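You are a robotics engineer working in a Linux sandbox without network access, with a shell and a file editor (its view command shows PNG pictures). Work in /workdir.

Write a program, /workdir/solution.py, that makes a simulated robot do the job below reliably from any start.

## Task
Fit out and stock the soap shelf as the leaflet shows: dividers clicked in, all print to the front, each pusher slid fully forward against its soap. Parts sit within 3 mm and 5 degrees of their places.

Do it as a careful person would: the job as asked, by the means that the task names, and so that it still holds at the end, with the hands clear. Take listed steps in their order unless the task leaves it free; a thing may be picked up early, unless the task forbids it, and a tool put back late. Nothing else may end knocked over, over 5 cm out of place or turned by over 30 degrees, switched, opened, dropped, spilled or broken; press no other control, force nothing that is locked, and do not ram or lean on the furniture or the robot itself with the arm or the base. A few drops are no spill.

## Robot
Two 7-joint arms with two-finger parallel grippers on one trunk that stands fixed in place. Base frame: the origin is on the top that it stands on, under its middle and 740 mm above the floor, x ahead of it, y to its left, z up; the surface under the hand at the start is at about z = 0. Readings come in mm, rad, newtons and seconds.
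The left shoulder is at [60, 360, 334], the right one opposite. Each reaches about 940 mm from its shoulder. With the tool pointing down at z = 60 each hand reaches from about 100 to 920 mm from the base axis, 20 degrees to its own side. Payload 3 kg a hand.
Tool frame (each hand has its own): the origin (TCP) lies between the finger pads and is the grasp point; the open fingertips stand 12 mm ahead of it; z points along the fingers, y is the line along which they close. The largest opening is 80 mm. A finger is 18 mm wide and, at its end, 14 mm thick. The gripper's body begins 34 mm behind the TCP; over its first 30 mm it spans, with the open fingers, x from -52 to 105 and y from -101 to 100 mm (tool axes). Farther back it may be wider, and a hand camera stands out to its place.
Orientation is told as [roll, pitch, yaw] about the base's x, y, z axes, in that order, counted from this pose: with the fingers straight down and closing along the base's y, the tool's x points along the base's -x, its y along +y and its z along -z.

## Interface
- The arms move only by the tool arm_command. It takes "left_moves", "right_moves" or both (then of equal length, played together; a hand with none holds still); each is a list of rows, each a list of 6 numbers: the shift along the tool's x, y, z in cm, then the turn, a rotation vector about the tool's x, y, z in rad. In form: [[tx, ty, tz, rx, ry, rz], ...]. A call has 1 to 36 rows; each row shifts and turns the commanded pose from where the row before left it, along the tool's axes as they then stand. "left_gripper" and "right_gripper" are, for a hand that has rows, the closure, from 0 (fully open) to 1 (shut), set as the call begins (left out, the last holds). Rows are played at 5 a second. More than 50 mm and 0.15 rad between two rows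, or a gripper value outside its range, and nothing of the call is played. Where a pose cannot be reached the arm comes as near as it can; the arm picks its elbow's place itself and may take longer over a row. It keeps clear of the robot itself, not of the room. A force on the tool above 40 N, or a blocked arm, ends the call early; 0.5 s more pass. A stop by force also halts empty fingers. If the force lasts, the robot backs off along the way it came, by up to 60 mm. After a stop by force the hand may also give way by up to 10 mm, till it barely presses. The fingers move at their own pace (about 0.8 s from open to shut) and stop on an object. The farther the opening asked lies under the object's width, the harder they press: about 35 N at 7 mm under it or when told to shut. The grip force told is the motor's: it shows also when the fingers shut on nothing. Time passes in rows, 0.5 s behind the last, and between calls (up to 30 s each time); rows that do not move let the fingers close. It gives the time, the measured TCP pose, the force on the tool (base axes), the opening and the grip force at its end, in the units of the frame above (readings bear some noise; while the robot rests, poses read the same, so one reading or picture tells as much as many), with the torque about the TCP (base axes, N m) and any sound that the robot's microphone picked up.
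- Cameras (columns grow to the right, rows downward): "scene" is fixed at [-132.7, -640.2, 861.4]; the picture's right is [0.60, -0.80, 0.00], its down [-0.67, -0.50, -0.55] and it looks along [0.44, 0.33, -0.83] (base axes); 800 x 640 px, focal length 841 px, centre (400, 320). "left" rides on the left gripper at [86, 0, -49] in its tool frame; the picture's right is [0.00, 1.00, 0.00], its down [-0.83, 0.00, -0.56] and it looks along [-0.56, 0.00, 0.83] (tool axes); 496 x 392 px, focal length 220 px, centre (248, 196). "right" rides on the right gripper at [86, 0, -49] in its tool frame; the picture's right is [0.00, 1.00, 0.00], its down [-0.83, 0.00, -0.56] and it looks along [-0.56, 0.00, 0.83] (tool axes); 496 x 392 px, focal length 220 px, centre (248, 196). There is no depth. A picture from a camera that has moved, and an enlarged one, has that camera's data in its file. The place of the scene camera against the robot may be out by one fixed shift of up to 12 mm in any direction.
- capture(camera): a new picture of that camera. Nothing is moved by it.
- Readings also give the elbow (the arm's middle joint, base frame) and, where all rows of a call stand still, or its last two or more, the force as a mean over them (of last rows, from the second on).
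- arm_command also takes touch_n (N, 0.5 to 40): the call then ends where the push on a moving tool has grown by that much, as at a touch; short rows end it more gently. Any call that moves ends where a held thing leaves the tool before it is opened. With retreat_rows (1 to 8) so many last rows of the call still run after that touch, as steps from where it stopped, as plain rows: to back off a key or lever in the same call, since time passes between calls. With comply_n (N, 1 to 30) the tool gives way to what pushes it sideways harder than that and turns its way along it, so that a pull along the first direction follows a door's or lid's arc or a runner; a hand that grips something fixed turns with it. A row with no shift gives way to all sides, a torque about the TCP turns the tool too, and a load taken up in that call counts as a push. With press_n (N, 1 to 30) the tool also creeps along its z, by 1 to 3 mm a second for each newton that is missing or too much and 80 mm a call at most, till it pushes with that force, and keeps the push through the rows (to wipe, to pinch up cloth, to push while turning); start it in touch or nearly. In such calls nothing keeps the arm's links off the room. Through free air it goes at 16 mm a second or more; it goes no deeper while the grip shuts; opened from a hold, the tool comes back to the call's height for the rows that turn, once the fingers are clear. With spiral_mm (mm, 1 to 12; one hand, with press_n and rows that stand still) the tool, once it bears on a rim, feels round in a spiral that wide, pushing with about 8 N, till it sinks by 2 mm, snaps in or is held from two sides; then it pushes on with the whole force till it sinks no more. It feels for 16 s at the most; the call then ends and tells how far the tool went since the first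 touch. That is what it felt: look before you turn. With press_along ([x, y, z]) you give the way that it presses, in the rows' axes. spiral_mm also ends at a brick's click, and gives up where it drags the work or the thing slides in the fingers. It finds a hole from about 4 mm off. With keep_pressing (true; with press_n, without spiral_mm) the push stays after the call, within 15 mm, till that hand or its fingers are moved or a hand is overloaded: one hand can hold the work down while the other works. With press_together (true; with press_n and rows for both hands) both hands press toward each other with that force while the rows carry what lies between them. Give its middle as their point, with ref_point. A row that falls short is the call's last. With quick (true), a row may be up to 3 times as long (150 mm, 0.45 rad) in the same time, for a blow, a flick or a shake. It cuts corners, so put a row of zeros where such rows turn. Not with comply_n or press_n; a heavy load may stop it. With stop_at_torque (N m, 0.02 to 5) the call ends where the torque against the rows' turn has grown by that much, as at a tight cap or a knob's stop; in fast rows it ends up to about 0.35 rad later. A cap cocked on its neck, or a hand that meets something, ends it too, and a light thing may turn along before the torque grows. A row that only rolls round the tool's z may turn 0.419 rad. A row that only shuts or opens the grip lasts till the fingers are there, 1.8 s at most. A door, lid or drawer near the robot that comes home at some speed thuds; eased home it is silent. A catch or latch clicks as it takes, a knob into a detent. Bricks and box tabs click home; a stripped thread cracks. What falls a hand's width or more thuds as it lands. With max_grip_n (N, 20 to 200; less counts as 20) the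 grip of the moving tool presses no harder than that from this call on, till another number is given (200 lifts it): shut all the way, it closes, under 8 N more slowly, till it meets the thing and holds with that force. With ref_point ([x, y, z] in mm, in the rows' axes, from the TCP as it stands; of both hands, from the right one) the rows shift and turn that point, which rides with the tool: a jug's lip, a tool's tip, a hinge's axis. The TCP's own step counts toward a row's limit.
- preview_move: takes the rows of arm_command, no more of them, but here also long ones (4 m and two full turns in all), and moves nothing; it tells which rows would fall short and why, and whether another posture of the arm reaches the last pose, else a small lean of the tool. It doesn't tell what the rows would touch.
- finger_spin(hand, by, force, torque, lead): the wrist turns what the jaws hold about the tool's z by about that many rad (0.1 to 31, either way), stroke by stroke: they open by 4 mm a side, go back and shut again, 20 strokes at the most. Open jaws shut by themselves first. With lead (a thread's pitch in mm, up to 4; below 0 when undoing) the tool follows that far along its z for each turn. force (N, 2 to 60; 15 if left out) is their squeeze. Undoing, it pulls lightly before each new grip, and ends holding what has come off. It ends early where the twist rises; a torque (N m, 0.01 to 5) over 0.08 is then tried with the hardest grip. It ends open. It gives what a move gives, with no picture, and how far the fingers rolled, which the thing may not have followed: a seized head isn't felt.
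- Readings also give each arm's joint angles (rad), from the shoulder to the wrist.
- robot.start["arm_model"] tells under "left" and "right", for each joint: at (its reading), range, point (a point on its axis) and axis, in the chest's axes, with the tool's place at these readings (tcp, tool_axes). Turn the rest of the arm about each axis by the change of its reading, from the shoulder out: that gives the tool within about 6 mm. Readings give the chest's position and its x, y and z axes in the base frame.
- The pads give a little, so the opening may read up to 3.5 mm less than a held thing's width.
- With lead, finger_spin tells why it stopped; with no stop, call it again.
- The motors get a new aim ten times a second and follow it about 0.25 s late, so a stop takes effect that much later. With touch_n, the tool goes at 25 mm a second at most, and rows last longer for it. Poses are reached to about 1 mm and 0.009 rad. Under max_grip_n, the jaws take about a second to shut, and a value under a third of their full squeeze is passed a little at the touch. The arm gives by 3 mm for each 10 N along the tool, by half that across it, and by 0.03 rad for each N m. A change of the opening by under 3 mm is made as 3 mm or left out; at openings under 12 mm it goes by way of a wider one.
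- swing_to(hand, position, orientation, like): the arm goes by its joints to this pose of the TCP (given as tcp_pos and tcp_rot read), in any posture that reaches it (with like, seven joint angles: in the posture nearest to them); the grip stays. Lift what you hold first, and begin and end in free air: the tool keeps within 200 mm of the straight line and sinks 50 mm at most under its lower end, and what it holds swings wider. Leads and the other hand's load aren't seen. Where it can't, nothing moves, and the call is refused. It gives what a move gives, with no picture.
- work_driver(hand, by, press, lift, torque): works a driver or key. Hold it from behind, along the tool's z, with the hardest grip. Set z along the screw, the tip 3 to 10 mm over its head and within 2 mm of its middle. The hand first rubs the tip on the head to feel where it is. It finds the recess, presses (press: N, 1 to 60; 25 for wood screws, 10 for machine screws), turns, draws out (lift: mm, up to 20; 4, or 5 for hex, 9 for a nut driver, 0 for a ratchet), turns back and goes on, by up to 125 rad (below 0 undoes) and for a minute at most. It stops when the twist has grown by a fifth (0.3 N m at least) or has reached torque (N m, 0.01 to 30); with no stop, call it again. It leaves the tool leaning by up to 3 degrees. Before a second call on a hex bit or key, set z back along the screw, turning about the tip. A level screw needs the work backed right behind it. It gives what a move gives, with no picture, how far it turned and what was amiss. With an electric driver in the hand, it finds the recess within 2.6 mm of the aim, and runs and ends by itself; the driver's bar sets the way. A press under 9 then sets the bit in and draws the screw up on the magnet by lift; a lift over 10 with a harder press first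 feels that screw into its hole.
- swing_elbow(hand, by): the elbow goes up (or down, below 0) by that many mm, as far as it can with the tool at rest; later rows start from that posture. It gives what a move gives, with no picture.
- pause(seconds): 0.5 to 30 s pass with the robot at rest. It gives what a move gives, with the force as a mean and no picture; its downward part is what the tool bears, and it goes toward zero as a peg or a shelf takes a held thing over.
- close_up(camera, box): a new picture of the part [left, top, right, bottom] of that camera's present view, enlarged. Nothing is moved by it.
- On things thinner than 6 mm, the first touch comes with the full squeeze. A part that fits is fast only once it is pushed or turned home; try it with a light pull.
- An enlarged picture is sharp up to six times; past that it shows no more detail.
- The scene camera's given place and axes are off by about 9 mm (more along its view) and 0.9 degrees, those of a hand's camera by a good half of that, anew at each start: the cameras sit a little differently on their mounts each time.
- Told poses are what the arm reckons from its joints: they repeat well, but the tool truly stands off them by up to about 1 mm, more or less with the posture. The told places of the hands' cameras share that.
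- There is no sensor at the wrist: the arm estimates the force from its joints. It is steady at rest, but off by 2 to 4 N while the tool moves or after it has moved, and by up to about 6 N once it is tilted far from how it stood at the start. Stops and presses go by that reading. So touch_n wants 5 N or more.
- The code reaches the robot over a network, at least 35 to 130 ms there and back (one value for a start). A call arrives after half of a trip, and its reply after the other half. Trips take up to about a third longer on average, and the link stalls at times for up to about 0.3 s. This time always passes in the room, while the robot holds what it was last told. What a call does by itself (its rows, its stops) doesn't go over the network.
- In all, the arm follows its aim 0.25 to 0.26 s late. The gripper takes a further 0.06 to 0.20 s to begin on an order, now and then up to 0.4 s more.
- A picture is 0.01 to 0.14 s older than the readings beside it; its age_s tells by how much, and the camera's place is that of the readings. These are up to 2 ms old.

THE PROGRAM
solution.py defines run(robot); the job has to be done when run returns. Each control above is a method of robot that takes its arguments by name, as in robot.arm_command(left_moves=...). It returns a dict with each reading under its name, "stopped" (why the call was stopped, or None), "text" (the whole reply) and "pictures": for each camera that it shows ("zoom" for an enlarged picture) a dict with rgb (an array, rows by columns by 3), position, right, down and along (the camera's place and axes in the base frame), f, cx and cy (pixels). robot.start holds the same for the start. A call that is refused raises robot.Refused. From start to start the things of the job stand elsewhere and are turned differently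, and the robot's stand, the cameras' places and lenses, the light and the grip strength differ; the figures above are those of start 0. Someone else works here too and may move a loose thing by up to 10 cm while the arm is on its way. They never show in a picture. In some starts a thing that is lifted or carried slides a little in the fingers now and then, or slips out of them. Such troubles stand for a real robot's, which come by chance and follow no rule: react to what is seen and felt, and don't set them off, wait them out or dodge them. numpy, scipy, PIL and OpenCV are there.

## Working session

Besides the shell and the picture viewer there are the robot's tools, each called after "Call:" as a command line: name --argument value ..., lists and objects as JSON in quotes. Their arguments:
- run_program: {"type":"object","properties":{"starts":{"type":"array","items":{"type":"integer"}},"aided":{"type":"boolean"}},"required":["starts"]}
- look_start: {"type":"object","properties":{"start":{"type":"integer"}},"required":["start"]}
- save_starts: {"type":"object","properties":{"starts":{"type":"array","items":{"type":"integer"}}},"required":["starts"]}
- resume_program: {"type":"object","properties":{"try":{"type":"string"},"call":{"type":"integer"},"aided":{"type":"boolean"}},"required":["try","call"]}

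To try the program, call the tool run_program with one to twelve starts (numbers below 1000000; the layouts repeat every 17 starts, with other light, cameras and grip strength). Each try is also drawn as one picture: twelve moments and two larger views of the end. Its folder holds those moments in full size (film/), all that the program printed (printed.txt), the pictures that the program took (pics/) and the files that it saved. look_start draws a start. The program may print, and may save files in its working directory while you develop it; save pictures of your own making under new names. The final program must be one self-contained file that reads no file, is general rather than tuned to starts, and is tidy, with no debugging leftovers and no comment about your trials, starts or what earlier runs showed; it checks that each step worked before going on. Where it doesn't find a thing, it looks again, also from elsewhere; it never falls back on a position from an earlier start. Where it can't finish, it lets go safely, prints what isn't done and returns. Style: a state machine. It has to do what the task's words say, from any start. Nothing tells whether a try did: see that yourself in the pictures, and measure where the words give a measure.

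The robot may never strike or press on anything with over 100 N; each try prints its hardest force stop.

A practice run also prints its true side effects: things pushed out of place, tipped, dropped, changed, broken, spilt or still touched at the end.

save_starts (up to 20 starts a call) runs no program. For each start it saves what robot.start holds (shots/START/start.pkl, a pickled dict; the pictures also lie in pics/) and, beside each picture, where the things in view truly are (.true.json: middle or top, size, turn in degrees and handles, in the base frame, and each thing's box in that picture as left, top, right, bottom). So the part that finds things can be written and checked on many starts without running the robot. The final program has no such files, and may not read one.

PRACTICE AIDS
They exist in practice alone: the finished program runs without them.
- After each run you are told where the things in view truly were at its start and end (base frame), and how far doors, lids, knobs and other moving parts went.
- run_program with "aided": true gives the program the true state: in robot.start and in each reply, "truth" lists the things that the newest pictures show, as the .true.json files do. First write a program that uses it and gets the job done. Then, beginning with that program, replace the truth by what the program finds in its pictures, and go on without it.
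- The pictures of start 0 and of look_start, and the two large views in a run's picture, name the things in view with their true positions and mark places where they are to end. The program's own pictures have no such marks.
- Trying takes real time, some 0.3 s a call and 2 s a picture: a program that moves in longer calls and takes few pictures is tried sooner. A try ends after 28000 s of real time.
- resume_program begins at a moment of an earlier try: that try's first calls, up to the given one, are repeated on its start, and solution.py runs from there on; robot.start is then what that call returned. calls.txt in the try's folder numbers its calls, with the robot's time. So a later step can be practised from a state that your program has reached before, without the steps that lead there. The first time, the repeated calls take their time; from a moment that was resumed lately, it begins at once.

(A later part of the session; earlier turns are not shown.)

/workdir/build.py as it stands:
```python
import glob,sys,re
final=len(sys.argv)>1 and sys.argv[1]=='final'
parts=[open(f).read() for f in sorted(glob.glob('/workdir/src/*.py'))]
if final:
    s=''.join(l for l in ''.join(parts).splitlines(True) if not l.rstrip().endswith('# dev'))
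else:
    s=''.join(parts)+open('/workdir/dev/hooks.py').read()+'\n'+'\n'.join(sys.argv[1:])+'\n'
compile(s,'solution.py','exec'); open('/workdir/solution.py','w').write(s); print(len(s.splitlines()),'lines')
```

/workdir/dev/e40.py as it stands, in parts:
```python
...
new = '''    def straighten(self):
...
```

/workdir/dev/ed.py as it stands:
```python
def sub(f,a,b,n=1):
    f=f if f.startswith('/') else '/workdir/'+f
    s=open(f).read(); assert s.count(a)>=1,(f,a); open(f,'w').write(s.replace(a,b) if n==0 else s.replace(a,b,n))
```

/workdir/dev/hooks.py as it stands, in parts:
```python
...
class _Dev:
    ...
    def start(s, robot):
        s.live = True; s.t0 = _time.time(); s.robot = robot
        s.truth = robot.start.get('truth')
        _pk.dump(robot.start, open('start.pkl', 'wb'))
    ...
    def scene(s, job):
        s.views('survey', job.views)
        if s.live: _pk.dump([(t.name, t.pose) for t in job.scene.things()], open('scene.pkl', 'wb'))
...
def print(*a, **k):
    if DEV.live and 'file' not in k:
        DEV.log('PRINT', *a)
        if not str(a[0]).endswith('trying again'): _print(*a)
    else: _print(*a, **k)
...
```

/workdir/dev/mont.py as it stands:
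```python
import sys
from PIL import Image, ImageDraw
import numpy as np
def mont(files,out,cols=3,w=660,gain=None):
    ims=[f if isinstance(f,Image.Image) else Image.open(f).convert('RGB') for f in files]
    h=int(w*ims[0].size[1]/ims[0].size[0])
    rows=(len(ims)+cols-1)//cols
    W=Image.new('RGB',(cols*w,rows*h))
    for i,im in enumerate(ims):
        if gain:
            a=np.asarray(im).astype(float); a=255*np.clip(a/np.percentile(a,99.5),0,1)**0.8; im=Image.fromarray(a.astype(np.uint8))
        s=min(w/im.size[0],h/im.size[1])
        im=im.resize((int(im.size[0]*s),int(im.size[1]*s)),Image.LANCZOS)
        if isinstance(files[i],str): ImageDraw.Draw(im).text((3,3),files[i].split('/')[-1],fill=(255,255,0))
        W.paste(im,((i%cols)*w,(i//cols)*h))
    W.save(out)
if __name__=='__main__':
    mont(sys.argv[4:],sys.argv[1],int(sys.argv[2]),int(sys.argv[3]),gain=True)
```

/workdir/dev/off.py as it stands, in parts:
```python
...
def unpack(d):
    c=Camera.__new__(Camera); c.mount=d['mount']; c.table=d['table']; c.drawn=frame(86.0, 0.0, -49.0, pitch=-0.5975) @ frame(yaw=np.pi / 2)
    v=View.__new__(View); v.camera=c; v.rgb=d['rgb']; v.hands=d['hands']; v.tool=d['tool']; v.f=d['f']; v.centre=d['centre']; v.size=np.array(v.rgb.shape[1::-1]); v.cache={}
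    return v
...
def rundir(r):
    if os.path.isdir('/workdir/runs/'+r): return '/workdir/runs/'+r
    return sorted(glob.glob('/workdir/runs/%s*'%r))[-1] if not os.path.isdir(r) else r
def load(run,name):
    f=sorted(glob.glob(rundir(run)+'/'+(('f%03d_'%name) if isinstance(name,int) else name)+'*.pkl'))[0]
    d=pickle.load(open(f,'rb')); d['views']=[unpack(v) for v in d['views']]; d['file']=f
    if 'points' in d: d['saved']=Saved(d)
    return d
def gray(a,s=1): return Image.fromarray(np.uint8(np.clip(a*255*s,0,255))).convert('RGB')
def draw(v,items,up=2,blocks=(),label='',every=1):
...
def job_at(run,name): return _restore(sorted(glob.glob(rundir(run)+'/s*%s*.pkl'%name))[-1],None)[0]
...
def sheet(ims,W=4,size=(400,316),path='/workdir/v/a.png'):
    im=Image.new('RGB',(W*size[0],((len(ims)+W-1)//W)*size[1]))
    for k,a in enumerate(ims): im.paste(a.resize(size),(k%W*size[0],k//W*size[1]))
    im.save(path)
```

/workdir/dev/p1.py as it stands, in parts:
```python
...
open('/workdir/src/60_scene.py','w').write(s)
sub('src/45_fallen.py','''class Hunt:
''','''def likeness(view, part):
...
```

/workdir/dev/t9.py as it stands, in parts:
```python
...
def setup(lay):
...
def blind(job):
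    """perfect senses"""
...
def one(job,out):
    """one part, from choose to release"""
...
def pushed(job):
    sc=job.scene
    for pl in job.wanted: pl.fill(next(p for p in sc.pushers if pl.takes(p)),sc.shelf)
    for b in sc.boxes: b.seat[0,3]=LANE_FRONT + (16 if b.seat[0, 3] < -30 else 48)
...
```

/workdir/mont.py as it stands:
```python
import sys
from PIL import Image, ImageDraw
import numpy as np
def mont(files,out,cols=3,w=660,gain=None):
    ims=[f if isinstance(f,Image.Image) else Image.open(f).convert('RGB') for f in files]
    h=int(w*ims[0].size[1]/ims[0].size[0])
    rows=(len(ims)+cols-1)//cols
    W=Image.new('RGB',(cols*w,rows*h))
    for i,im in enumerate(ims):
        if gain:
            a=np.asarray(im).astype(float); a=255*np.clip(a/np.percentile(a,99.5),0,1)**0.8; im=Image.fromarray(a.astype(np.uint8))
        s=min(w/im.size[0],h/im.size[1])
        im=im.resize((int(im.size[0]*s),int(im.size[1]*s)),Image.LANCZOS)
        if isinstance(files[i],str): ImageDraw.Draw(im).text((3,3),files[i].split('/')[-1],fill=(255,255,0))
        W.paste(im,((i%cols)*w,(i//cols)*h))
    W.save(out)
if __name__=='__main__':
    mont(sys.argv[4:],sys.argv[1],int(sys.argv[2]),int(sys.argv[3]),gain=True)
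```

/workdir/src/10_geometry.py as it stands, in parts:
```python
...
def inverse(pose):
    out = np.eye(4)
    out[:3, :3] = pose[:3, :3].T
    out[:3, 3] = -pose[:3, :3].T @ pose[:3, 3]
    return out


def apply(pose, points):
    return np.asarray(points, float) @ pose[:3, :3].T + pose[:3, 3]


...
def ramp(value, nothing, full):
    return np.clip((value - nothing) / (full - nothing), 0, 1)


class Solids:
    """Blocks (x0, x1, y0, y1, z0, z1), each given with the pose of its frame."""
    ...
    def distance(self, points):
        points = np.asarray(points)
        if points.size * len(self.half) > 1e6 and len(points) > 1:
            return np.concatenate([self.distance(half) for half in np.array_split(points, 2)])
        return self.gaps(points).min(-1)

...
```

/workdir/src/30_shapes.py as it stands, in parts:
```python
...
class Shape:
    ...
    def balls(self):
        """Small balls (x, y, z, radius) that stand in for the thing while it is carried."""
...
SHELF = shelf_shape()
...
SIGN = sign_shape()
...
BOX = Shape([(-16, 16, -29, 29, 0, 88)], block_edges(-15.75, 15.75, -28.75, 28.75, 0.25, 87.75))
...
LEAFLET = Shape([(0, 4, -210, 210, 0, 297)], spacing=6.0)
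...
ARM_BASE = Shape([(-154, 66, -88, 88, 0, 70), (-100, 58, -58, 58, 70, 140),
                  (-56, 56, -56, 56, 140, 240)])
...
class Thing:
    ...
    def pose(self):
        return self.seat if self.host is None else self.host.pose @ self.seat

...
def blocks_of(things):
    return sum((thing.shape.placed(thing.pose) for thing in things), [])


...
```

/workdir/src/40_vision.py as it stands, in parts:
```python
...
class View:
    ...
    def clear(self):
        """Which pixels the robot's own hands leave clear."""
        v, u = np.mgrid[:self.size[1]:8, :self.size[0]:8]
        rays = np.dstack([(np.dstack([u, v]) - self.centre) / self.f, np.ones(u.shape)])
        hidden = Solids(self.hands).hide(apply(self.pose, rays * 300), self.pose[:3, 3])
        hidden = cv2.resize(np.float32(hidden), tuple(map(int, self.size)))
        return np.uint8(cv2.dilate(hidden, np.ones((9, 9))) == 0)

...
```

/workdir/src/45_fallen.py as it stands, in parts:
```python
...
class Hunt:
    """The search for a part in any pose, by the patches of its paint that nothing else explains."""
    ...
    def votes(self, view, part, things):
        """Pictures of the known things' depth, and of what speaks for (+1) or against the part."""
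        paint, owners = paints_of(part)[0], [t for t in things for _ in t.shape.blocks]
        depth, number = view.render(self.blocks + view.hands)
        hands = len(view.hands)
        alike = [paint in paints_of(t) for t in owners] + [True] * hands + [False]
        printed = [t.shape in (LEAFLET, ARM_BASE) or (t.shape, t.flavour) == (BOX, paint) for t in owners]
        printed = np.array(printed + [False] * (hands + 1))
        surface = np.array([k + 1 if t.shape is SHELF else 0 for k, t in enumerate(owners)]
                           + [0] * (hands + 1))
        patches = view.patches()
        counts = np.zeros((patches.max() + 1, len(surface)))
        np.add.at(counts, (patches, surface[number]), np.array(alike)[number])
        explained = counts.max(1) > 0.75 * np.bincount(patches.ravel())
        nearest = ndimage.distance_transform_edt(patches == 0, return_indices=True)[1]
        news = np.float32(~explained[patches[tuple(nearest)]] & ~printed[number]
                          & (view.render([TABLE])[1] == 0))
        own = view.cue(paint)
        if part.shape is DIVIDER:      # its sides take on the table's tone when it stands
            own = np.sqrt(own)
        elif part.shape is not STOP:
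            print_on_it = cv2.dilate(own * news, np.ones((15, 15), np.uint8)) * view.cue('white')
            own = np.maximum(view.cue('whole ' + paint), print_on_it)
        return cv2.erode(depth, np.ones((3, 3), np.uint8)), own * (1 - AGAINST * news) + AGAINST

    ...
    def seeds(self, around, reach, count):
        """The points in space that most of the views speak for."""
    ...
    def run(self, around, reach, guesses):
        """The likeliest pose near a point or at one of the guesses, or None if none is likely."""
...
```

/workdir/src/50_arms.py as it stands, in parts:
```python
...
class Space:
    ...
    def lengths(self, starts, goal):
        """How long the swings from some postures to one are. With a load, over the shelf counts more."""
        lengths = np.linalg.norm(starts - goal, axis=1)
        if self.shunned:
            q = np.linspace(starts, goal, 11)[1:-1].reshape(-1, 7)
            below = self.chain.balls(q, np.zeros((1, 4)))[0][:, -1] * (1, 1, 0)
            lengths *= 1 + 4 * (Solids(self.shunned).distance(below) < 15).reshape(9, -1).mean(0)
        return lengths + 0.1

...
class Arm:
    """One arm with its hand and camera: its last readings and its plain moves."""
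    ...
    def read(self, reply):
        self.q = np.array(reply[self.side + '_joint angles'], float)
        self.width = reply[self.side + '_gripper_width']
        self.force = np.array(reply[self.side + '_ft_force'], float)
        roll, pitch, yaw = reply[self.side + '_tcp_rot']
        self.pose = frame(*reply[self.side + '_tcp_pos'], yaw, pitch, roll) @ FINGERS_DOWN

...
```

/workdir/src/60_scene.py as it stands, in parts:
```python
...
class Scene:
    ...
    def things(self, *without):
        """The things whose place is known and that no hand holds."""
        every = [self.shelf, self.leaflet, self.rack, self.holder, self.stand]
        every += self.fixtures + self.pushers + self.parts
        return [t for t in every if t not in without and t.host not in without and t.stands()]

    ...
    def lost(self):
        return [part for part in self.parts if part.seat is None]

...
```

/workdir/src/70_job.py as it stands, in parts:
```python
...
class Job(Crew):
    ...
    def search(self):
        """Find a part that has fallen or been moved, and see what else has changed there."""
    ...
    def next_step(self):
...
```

View /workdir/v/a.png

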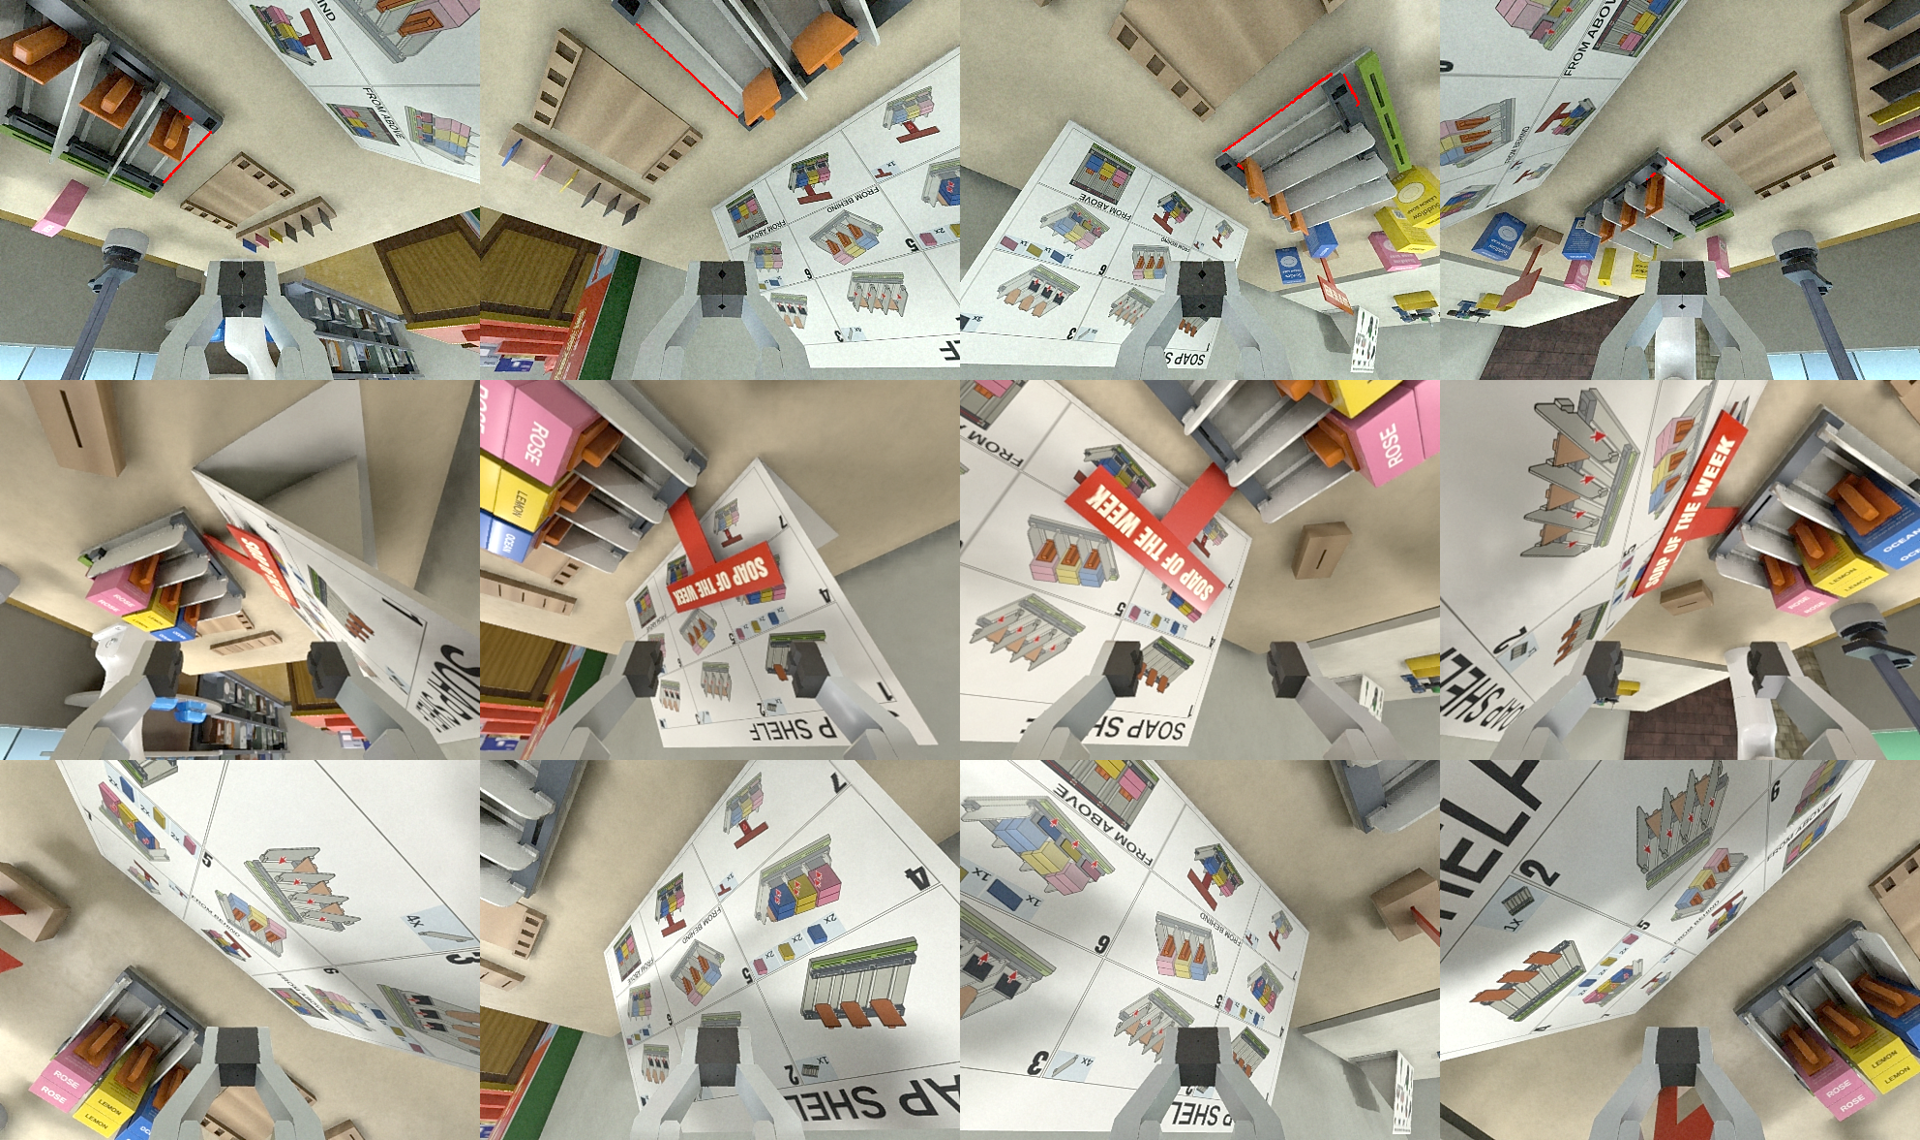

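```bash
cd /workdir/dev && python3 - <<'EOF'
from ed import sub
sub('src/45_fallen.py','''        printed = [t.shape in (LEAFLET, ARM_BASE) or (t.shape, t.flavour) == (BOX, paint) for t in owners]
''','''        printed = [(t.shape in (LEAFLET, ARM_BASE) and part.shape is not SIGN)
                   or (t.shape, t.flavour) == (BOX, paint) for t in owners]
''')
EOF
cat > t85.py <<'EOF'
from off import *
ims=[]
for r,n in (('042_start67',324),('042_start70',1205),):
    d=rundir(r); job=job_at(d,'%04d_search'%n); part=job.scene.lost()[0]
    rounds=[x for x in sorted(glob.glob(d+'/v_round*.pkl')) if int(x[-8:-4])>n]
    vs=[unpack(v) for v in pickle.load(open(rounds[0],'rb'))['views']]
    at=apply(part.last_seen[0],part.shape.middle)
    h=Hunt(vs,part,job.scene.things(part)); pose=h.run(at,230,part.last_seen)
    print(r,part.name,at.round(),None if pose is None else apply(pose,part.shape.middle).round())
    if part.shape is SIGN: ims+=[draw(v,[(part.shape,pose)] if pose is not None else [],1,h.blocks) for v in vs]+[Image.new('RGB',(9,9))]*(4-len(vs))
    else: ims+=[gray((m[1]+1.2)/2.2) for m in h.maps]
job=job_at('047_start1','0543_hold'); part=job.part; part.host=None; part.seat=None
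d=load('047_start1','f078'); h=Hunt(d['views'],part,job.scene.things(part)); print(h.seeds(np.array([300,480,26.]),230,4)); pose=h.run(np.array([300,480,26.]),230,[]); print(None if pose is None else pose[:3,3])
ims+=[gray((m[1]+1.2)/2.2) for m in h.maps]
sheet(ims,4,(480,380))
EOF
python3 t85.py 2>&1 | cut -c1-250
```

```text
   hunt [(0.03, 0.61), (0.01, 0.63), (0.02, 0.64), (0.01, 0.59), (-0.0, 0.56), (-0.02, 0.5), (0.01, 0.78), (0.07, 0.9), (-1.86, 0.38), (-0.86, 0.43)]
   fit 048 hunt sup 0.90 n 566 d [-0.42  0.24  0.56] [-79.1 -19.3  13.4]
042_start67 divider [434.  -3. 279.] [343.  62.  14.]
   hunt [(0.37, 0.89), (0.37, 0.84), (0.37, 0.89), (0.26, 0.53), (0.37, 0.91), (0.37, 0.91), (0.28, 0.51), (0.25, 0.6), (-0.7, 0.44), (-0.52, 0.13)]
   fit 194 hunt sup 0.91 n 1922 d [0.13 2.27 2.66] [-6.4 12.1  8.6]
042_start70 sign [513. -83. 274.] [ 501. -121.   60.]
[[245. 474.  47.]
 [273. 474.  47.]
 [378. 481.  20.]
 [343. 481.  47.]]
   hunt [(0.0, 0.88), (0.0, 0.89), (0.0, 0.88), (0.0, 0.88), (0.0, 0.88), (0.0, 0.88), (0.0, 0.88), (0.0, 0.88)]
   fit 077 hunt sup 0.88 n 1545 d [-2.59 -0.32 -2.62] [-25.4   2.3  -5.5]
None
```

View /workdir/v/a.png

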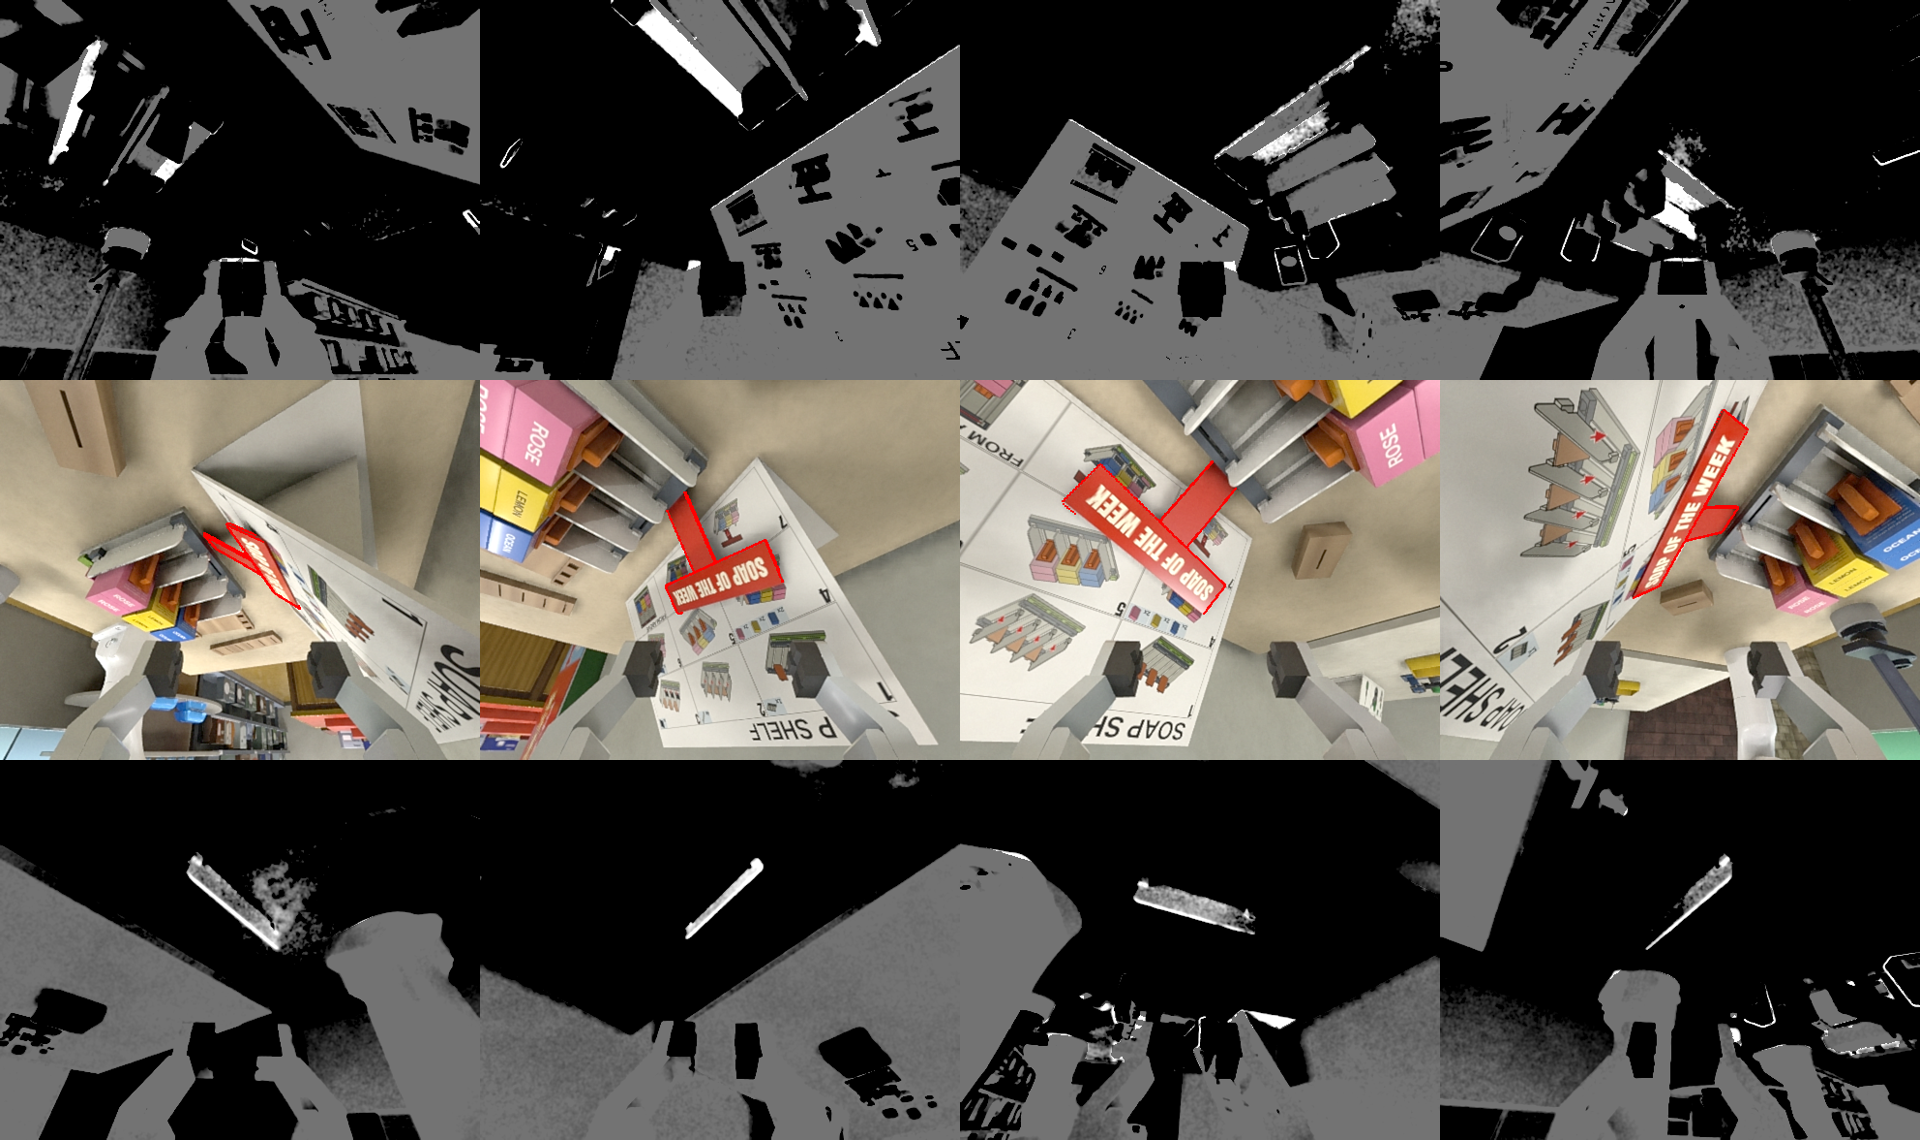

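```bash
cd /workdir/dev && python3 - <<'EOF'
from ed import sub
sub('src/45_fallen.py','own = np.sqrt(own)','own = ramp(own, 0.05, 0.45)')
EOF
python3 t85.py 2>&1 | cut -c1-250; python3 t83.py 0 divider | grep -a "^0"; python3 t83.py 1 divider | grep -a "^0"; cat t9.py; cat t61.py | head -30
```

```text
   hunt [(0.02, 0.51), (0.02, 0.6), (0.05, 0.71), (0.05, 0.58), (-0.06, 0.62), (0.07, 0.61), (0.02, 0.54), (-0.0, 0.54), (-1.85, 0.38), (-0.85, 0.43)]
   fit 048 hunt sup 0.71 n 517 d [ 2.79 -1.43  4.25] [129.2 -73.9 -35.4]
042_start67 divider [434.  -3. 279.] [356.  66.  16.]
   hunt [(0.37, 0.89), (0.37, 0.84), (0.37, 0.89), (0.26, 0.53), (0.37, 0.91), (0.37, 0.91), (0.28, 0.51), (0.25, 0.6), (-0.7, 0.44), (-0.52, 0.13)]
   fit 194 hunt sup 0.91 n 1922 d [0.13 2.27 2.66] [-6.4 12.1  8.6]
042_start70 sign [513. -83. 274.] [ 501. -121.   60.]
[[266. 474.  38.]
 [238. 474.  47.]
 [378. 481.  20.]
 [336. 481.  20.]]
   hunt [(0.09, 0.88), (0.08, 0.88), (0.08, 0.88), (0.08, 0.88), (0.08, 0.89), (0.08, 0.88), (0.08, 0.88), (0.08, 0.88)]
   fit 077 hunt sup 0.89 n 1545 d [-2.83  0.26 -2.63] [-21.    2.1   1.6]
[300.5  478.72   0.9 ]
040_start36 220 divider 0
042_start64 101 divider 2
042_start67 158 divider 0
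042_start67 324 divider n/a
042_start69 188 divider 1
038_start5 186 divider 1
040_start36 149 divider 1
042_start67 218 divider 0
042_start72 127 divider 2
from fake import *
DEV.quiet=True
def setup(lay):
    job=Job(Fake(lay)); sc=job.scene; T=LAY[str(lay)]['things']
    P=lambda t: frame(*t['centre'][:2],0,np.radians(t['yaw']+90))
    c=np.array([(350,-150),(350,-50),(350,-150),(350,-150),(300,-200),(350,150),(300,-200),(350,-150),(350,-50),(350,150),(350,50),(350,-50),(350,-150),(350,50),(350,50),(350,0),(350,150)][lay])
    sc.shelf.seat=frame(*c)
    L=[(562,-123,1.7),(544,-42,.7),(500,-202,5),(526,-276,0),(502,-177,-2.6),(506,39,0),(465,-329,-1.5),(515,-306,1.7),(548,-47,-1),(506,92,-3),(558,61,-1.5),(528,-116,0),(517,-227,-10),(492,-97,-3),(545,-41,-.6),(507,-89,-5),(544,58,2.3)][lay]
    sc.leaflet.seat=frame(L[0],L[1],0,np.radians(L[2]))@LEAFLET_SEAT
    sc.stand.seat=P([t for t in T if 'sign' in t['name']][0])
    d=max([t for t in T if t['name']=='divider'],key=lambda t:t['centre'][1]); sc.rack.seat=P(d)@frame(y=-54)
    sc.holder.seat=P([t for t in T if t['name']=='ocean soap ticket'][0])@frame(100)
    for f in FLAVOURS:
        for b,t in zip([b for b in sc.boxes if b.flavour==f],[t for t in T if t['name']==f+' soap box']): b.seat=P(t)
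    for p,f in zip([p for p in sc.parts if p.shape is TICKET],('ocean','rose','lemon')): p.flavour=f; p.name=f+' ticket'
    for a in job.arms: a.glide(raised(a.pose,400-a.pose[2,3]))
    for arm in sorted(job.arms, key=lambda a: -a.outward * a.pose[1, 3]): job.park(arm)
    job.unseen=[]; job.outlooks=None
    return job
def blind(job):
    """perfect senses"""
    sc=job.scene
    for a in job.arms:
        a.look=lambda *x,**k: None
    sc.sight=lambda h,*a: h.pose; sc.sight_part=lambda *a: True; sc.pose_of=lambda p,*a: p.pose
    sc.sight_load=lambda *a,**k: None; sc.pose_in_air=lambda p,g,*a: g
    def close_on(arm,grip,pose,old=job.close_on):
        arm.robot.stop_at=grip.width; r=old(arm,grip,pose); arm.robot.stop_at=0; return r
    job.close_on=close_on
def one(job,out):
    """one part, from choose to release"""
    sc=job.scene; st=job.choose; trail=[]; t0=time.time()
    try:
        for n in range(40):
            if st==job.insert: break
            nx=st()
            if nx==job.grasp or nx==job.hand_over or nx==job.insert: trail.append('%s %s %.1f%s%s'%(job.leg.arm.side[0],job.leg.grip.label,job.leg.cost,' s%d'%job.leg.short if job.leg.short else '',' low%d'%job.leg.lift if 0<job.leg.lift<100 else ''))
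            elif (st,nx) in ((job.approach,job.choose),(job.carry,job.hold),(job.hand_over,job.hold)) and not (st==job.hand_over and job.busy is job.leg.arm): trail.append('NOWAY '+st.__name__)
            st=nx
        arm=job.busy; arm.load=None; job.place.fill(job.part,sc.shelf); job.part.last_seen=[]; arm.jaws(job.leg.opening)
        if len(trail)>2 or job.leg.grip.cost+job.leg.cost>6 or 'low' in str(trail) or time.time()-t0>15: out.append('%s: %s %.0fs'%(job.part.name,trail,time.time()-t0))
        return True
    except (Trouble,Stuck) as e:
        pl=job.wanted[0]; p=next(p for p in sc.parts if pl.takes(p) and p.host is not sc.shelf); out.append('FAIL %s %s %s %.0fs'%(e,trail,None if p.seat is None else p.pose[:2,3],time.time()-t0)); pl.fill(p,sc.shelf)
        for a in job.arms: a.load=None
        if os.environ.get('TB'): import traceback; traceback.print_exc(); pickle.dump([a.q for a in job.arms],open('/tmp/q.pkl','wb')); print([a.q for a in job.arms],[a.pose[:3,3] for a in job.arms]); sys.exit()
        for b in sc.lost(): b.seat=b.last_seen[-1]; b.last_seen=[]
        job.back_off()
        return False
def pushed(job):
    sc=job.scene
    for pl in job.wanted: pl.fill(next(p for p in sc.pushers if pl.takes(p)),sc.shelf)
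    for b in sc.boxes: b.seat[0,3]=LANE_FRONT + (16 if b.seat[0, 3] < -30 else 48)
if __name__=='__main__':
  for lay in map(int,sys.argv[1:]):
    job=setup(lay); blind(job); t0=time.time(); out=[]
    while True:
        st=job.next_step()
        if st==job.inspect: break
        if st==job.push: pushed(job); continue
        one(job,out)
    print(lay,'%.0fs hops %d'%(time.time()-t0,job.arms[0].robot.hops),'\n    '.join(['']+out),flush=True)
import glob,re,os
for f in sorted(glob.glob('/workdir/runs/04[0-9]*/log.txt')):
    L=open(f,errors='replace').read().split('\n'); idx=[i for i,l in enumerate(L) if l.startswith('== ')]
    plan=''
    for a,b in zip(idx,idx[1:]):
        seg=L[a:b]
        for l in seg:
            if l.startswith('  plan'): plan=l[7:]
            if l.startswith('  onward'): plan=plan.split(' [(')[0]+' '+l[9:]
        s,n=L[a].split()[1],L[b].split()[1]
        if (s,n)==('carry','hold') or (s=='approach' and n=='choose' and not any('fit' in l for l in seg)):
            print(os.path.basename(os.path.dirname(f)),s,L[a].split()[3],'ref',sum(l.startswith('refused') for l in seg),'prev',sum('preview' in l for l in seg),re.sub(r'\[ *-?\d+\. +-?\d+\.\] ','',plan).split(' cost')[0][:30], plan.split('), (')[-1][-36:])
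```

```bash
cd /workdir/dev && cat > t86.py <<'EOF'
from off import *
import re
for d in sorted(glob.glob('/workdir/runs/03[5-9]*')+glob.glob('/workdir/runs/04[0-3]*')):
    if not os.path.exists(d+'/log.txt'): continue
    log=open(d+'/log.txt',errors='ignore').read()
    for m in re.finditer(r'TROUBLE the ([a-z ]+) has slipped',log):
        before=log[:m.start()]; st=re.findall(r'== (\w+)  call (\d+)',before)[-1]
        inj='INJECTED' in before[before.rfind('== '):]
        s=re.search(r'== search  call (\d+)',log[m.end():])
        if not s: continue
        try: job=job_at(d,'%04d_search'%int(s.group(1)))
        except Exception: continue
        part=[p for p in job.scene.lost()][0]
        at=apply(part.last_seen[0],part.shape.middle)
        f=re.findall(r'found '+part.name+r' \(array\(\[([^\]]*)\]',log[m.end():].split('== choose')[0])
        land=np.array([float(x) for x in f[-1].split(',')]) if f else None
        sh=job.scene.shelf.pose
        print(os.path.basename(d)[:3]+os.path.basename(d)[9:],'inj' if inj else 'NAT',st[0][:6],part.name.split()[-1][:4],at.round().astype(int),None if land is None else (land-at*(1,1,0)).round().astype(int),'shelf',apply(inverse(sh),at)[:2].round().astype(int), 'STUCK' if 'STUCK' in log[m.end():].split('== release')[0] else '')
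EOF
python3 t86.py 2>&1 | cut -c1-110
```

```text
0385 NAT insert divi [351  51  62] [-2  0 14] shelf [  1 -99] 
0385 NAT grasp soap [454 628 169] [2 4 0] shelf [102 479] 
0386 NAT grasp soap [320 261 162] [43 35  0] shelf [ 18 462] 
0386 NAT grasp soap [363 297  73] [ 0 -2  0] shelf [ 62 497] 
0386 NAT grasp soap [93 28 73] [0 1 0] shelf [-208  228] 
0389 NAT hand_o tick [418 -52 223] [-198  -73    2] shelf [  68 -201] 
04036 NAT carry divi [350 -51 152] [ 0  0 14] shelf [-1 99] 
04036 NAT insert divi [350 -51  64] [ 0  0 14] shelf [ 0 99] 
04037 NAT grasp soap [132  42  74] [3 0 0] shelf [-221  185] 
04045 NAT grasp stop [ 414 -429  148] [1 2 5] shelf [  62 -382] 
04047 NAT hand_o soap [ 440 -109  255] [ -55 -129   23] shelf [  89 -161] 
04165 NAT carry tick [358  81 201] [-7  3 66] shelf [ 9 29] STUCK
04264 inj carry divi [500 -22 245] [-22  53   5] shelf [148 -73] 
04266 inj carry stop [ 344 -314  244] [ -54 -230    2] shelf [  -7 -315] 
04266 inj carry soap [310 259 256] [25 19 16] shelf [-43 258] 
04266 NAT insert tick [234   0  50] [ 1  0 14] shelf [-117   -1] STUCK
04267 inj carry divi [405  -6 256] [-29  -4   8] shelf [  55 -157] 
04267 NAT grasp divi [317 -39  60] [ 0 -1  5] shelf [ -33 -189] 
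04267 NAT hand_o divi [434  -3 279] None shelf [  83 -153] STUCK
04268 inj carry stop [ 438 -282  242] [ 91 226   0] shelf [  88 -133] 
04268 inj carry soap [551  21 204] [-45   2   0] shelf [201 171] 
04268 inj carry tick [ 335 -491  151] [ 46 156   5] shelf [ -16 -341] 
04269 inj carry divi [ 353 -233  235] [-17   9   9] shelf [   3 -184] 
04269 inj carry stop [ 404 -229  200] [29 27  2] shelf [  55 -179] 
04269 inj carry soap [302 155 223] [ 3 47 29] shelf [-49 204] 
04269 inj carry tick [366 121 370] [54 -8  2] shelf [ 17 169] 
04270 inj carry stop [ 395 -489  165] [25 72  2] shelf [  47 -339] 
04270 inj carry soap [272  64 239] [ 5 51 29] shelf [-78 212] 
04270 inj carry sign [513 -83 274] [-64 -27  14] shelf [164  67] STUCK
04272 inj carry divi [ 471 -139  233] [14 39 58] shelf [169  67] 
04272 inj carry stop [ 439 -202  278] [ -2 -38   2] shelf [139  -1] 
04274 inj carry stop [474 -80 357] [148  63   2] shelf [172 122] 
04274 inj carry soap [203  41 162] [12 23 29] shelf [-97 242] 
04274 inj hand_o tick [433  85 244] [  -5 -185    2] shelf [131 284] 
043102 NAT carry tick [ 474 -274  267] [50 68  2] shelf [ 124 -124] 
043102 NAT show tick [640 -91 333] [-390  320    2] shelf [289  59] 
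043102 NAT carry tick [299 142 431] [-218 -142    2] shelf [-52 291] STUCK
043104 NAT carry soap [310 144 339] [63 57 16] shelf [-43 295] 
043104 NAT grasp soap [393 238 120] [-13 -20  16] shelf [ 40 389] 
043106 NAT hand_o tick [281 146 351] [-190 -208    0] shelf [-20 348] 
043107 NAT grasp soap [294 430 133] [  3 -13   0] shelf [-55 280] 
```

```bash
cd /workdir/dev && cat > t87.py <<'EOF'
from t9 import *
import off
tot=collections.Counter()
_sw=Arm.swing
def sw(self,q,pose):
    if self.load is not None:
        line=np.linspace(self.q,q,12); p=self.chain.balls(line,np.zeros((1,4)))[0][:,-1]
        w=np.abs(q-self.q).max()/12+0.3/12
        sh=Solids(blocks_of([JOB.scene.shelf])).distance(p*(1,1,0))<15
        x,y,z=p.T
        tot['all']+=w*12; tot['shelf']+=w*sh.sum(); tot['post']+=w*(x<150).sum(); tot['far']+=w*(x>490).sum(); tot['edge']+=w*(abs(y)>520).sum(); tot['z']+=w*z.sum()/100; tot['hops']+=1
    _sw(self,q,pose)
Arm.swing=sw
for lay in map(int,sys.argv[1:]):
    job=JOB=setup(lay); blind(job); t0=time.time(); out=[]; tot.clear()
    while True:
        st=job.next_step()
        if st==job.inspect: break
        if st==job.push: pushed(job); continue
        one(job,out)
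    print(lay,'%.0fs'%(time.time()-t0),{k:round(float(v),1) for k,v in tot.items()},'meanz %.0f'%(100*tot['z']/tot['all']),[o[:60] for o in out if 'FAIL' in o or 'NOWAY' in o],flush=True)
EOF
export OMP_NUM_THREADS=1 OPENBLAS_NUM_THREADS=1; python3 t87.py 0 1 4 > /tmp/a1.txt 2>&1 & python3 t87.py 5 10 15 > /tmp/a2.txt 2>&1; wait; cat /tmp/a1.txt /tmp/a2.txt | cut -c1-250
```

```text
0 61s {'all': 57.9, 'shelf': 7.9, 'post': 0.2, 'far': 20.4, 'edge': 3.2, 'z': 145.1, 'hops': 68.0} meanz 251 []
1 39s {'all': 53.9, 'shelf': 7.4, 'post': 0.6, 'far': 7.2, 'edge': 0.0, 'z': 131.5, 'hops': 65.0} meanz 244 []
4 169s {'all': 103.6, 'shelf': 8.4, 'post': 0.6, 'far': 24.7, 'edge': 6.9, 'z': 339.7, 'hops': 113.0} meanz 328 ["lemon ticket: ['r Z/y o5 l0 a0 3.6', 'NOWAY carry', 'l z/Y o"]
5 71s {'all': 45.5, 'shelf': 6.9, 'post': 0.0, 'far': 4.4, 'edge': 0.6, 'z': 116.9, 'hops': 56.0} meanz 257 []
10 52s {'all': 77.4, 'shelf': 10.3, 'post': 0.0, 'far': 13.6, 'edge': 0.0, 'z': 239.7, 'hops': 86.0} meanz 310 []
15 43s {'all': 50.5, 'shelf': 6.9, 'post': 0.2, 'far': 6.5, 'edge': 0.0, 'z': 126.9, 'hops': 63.0} meanz 251 ["front stop: ['NOWAY approach', 'r Z/X o21 l0 a-11 0.0', 'r Z"]
```

```bash
cd /workdir/dev && grep -n "shunned" -B1 -A3 ../src/50_arms.py | head -50; grep -n "dislodge" ../src/70_job.py | cut -c1-120
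```

```text
44-                              for block in (t.shape.blocks if t.host is None else [t.shape.bounds])])
45:        self.shunned = blocks_of(t for t in things if t.shape is SHELF and arm.load)
46-        other_q = arm.other.q if other_q is None else other_q
47-        centres, self.other_radii = arm.other.chain.balls(other_q[None], arm.other.balls())
48-        self.other_centres = centres[0]
--
104-        lengths = np.linalg.norm(starts - goal, axis=1)
105:        if self.shunned:
106-            q = np.linspace(starts, goal, 11)[1:-1].reshape(-1, 7)
107-            below = self.chain.balls(q, np.zeros((1, 4)))[0][:, -1] * (1, 1, 0)
108:            lengths *= 1 + 4 * (Solids(self.shunned).distance(below) < 15).reshape(9, -1).mean(0)
109-        return lengths + 0.1
110-
111-    def route(self, start, goal, refused):
22:        self.wanted, self.dislodged, self.barred = [], [], collections.defaultdict(set)
156:        self.part = min(fallen, key=self.dislodged.count, default=None)
157:        if self.part and self.dislodged.count(self.part) < 5:
158:            return self.dislodge
164:    def dislodge(self):
167:        self.dislodged.append(part)
168:        arm, ends = self.reach_in(drags(part, self.obstacles(part), np.random.default_rng(len(self.dislodged))))
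```

```bash
cd /workdir/dev && cp ../src/50_arms.py /tmp/50_old.py && python3 - <<'EOF'
from ed import sub
sub('src/50_arms.py','''        self.shunned = blocks_of(t for t in things if t.shape is SHELF and arm.load)
''','''        self.shunned = blocks_of(t for t in things if t.shape in (SHELF, LEAFLET) and arm.load)
''')
sub('src/50_arms.py','''        """How long the swings from some postures to one are. With a load, over the shelf counts more."""
''','''        """How long the swings from some postures to one are. A load is best kept low over open table."""
''')
sub('src/50_arms.py','''            below = self.chain.balls(q, np.zeros((1, 4)))[0][:, -1] * (1, 1, 0)
            lengths *= 1 + 4 * (Solids(self.shunned).distance(below) < 15).reshape(9, -1).mean(0)
''','''            tcp = self.chain.balls(q, np.zeros((1, 4)))[0][:, -1]
            x, y, z = tcp.T
            over = Solids(self.shunned).distance(tcp[:, None] * (1, 1, 0) + np.outer((0, 80, 160), Z)).min(1) < 25
            awkward = over | (x < 150) | (x > 580) | (abs(y) > 520)
            lengths *= 1 + (5 * awkward + 2 * ramp(z, 230, 450)).reshape(9, -1).mean(0)
''')
sub('dev/t87.py',"tot['far']+=w*(x>490).sum()","tot['far']+=w*((x>580)|(Solids(blocks_of([JOB.scene.leaflet])).distance(p[:,None]*(1,1,0)+np.outer((0,80,160),Z)).min(1)<25)).sum()")
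EOF
export OMP_NUM_THREADS=1 OPENBLAS_NUM_THREADS=1; python3 t87.py 0 1 4 > /tmp/a1.txt 2>&1 & python3 t87.py 5 10 15 > /tmp/a2.txt 2>&1; wait; cat /tmp/a1.txt /tmp/a2.txt | cut -c1-200
cp ../src/50_arms.py /tmp/50_new.py; cp /tmp/50_old.py ../src/50_arms.py; echo old; python3 t87.py 0 1  > /tmp/a1.txt 2>&1 & python3 t87.py 5 10 15 > /tmp/a2.txt 2>&1; wait; cat /tmp/a1.txt /tmp/a2.txt | cut -c1-200; cp /tmp/50_new.py ../src/50_arms.py
```

```text
0 61s {'all': 62.6, 'shelf': 7.8, 'post': 0.1, 'far': 0.9, 'edge': 1.1, 'z': 145.2, 'hops': 78.0} meanz 232 []
1 42s {'all': 53.0, 'shelf': 8.7, 'post': 0.0, 'far': 0.0, 'edge': 0.3, 'z': 117.0, 'hops': 64.0} meanz 221 []
4 173s {'all': 111.8, 'shelf': 8.6, 'post': 0.6, 'far': 2.0, 'edge': 4.6, 'z': 303.3, 'hops': 129.0} meanz 271 ["lemon ticket: ['r Z/y o5 l0 a0 3.6', 'NOWAY carry', 'l z/Y o"]
5 71s {'all': 48.1, 'shelf': 7.1, 'post': 0.1, 'far': 1.3, 'edge': 0.5, 'z': 110.7, 'hops': 62.0} meanz 230 []
10 56s {'all': 81.9, 'shelf': 10.2, 'post': 0.0, 'far': 0.6, 'edge': 0.0, 'z': 213.9, 'hops': 98.0} meanz 261 []
15 44s {'all': 50.3, 'shelf': 8.2, 'post': 0.3, 'far': 0.0, 'edge': 0.0, 'z': 112.9, 'hops': 62.0} meanz 224 ["front stop: ['NOWAY approach', 'r Z/X o21 l0 a-11 0.0', 'r Z"]
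old
0 61s {'all': 57.9, 'shelf': 7.9, 'post': 0.2, 'far': 7.7, 'edge': 3.2, 'z': 145.1, 'hops': 68.0} meanz 251 []
1 40s {'all': 53.9, 'shelf': 7.4, 'post': 0.6, 'far': 2.3, 'edge': 0.0, 'z': 131.5, 'hops': 65.0} meanz 244 []
5 72s {'all': 45.5, 'shelf': 6.9, 'post': 0.0, 'far': 3.6, 'edge': 0.6, 'z': 116.9, 'hops': 56.0} meanz 257 []
10 53s {'all': 77.4, 'shelf': 10.3, 'post': 0.0, 'far': 1.1, 'edge': 0.0, 'z': 239.7, 'hops': 86.0} meanz 310 []
15 44s {'all': 50.5, 'shelf': 6.9, 'post': 0.2, 'far': 3.7, 'edge': 0.0, 'z': 126.9, 'hops': 63.0} meanz 251 ["front stop: ['NOWAY approach', 'r Z/X o21 l0 a-11 0.0', 'r Z"]
```

```bash
cd /workdir && python3 build.py
```

```text
2827 lines
```

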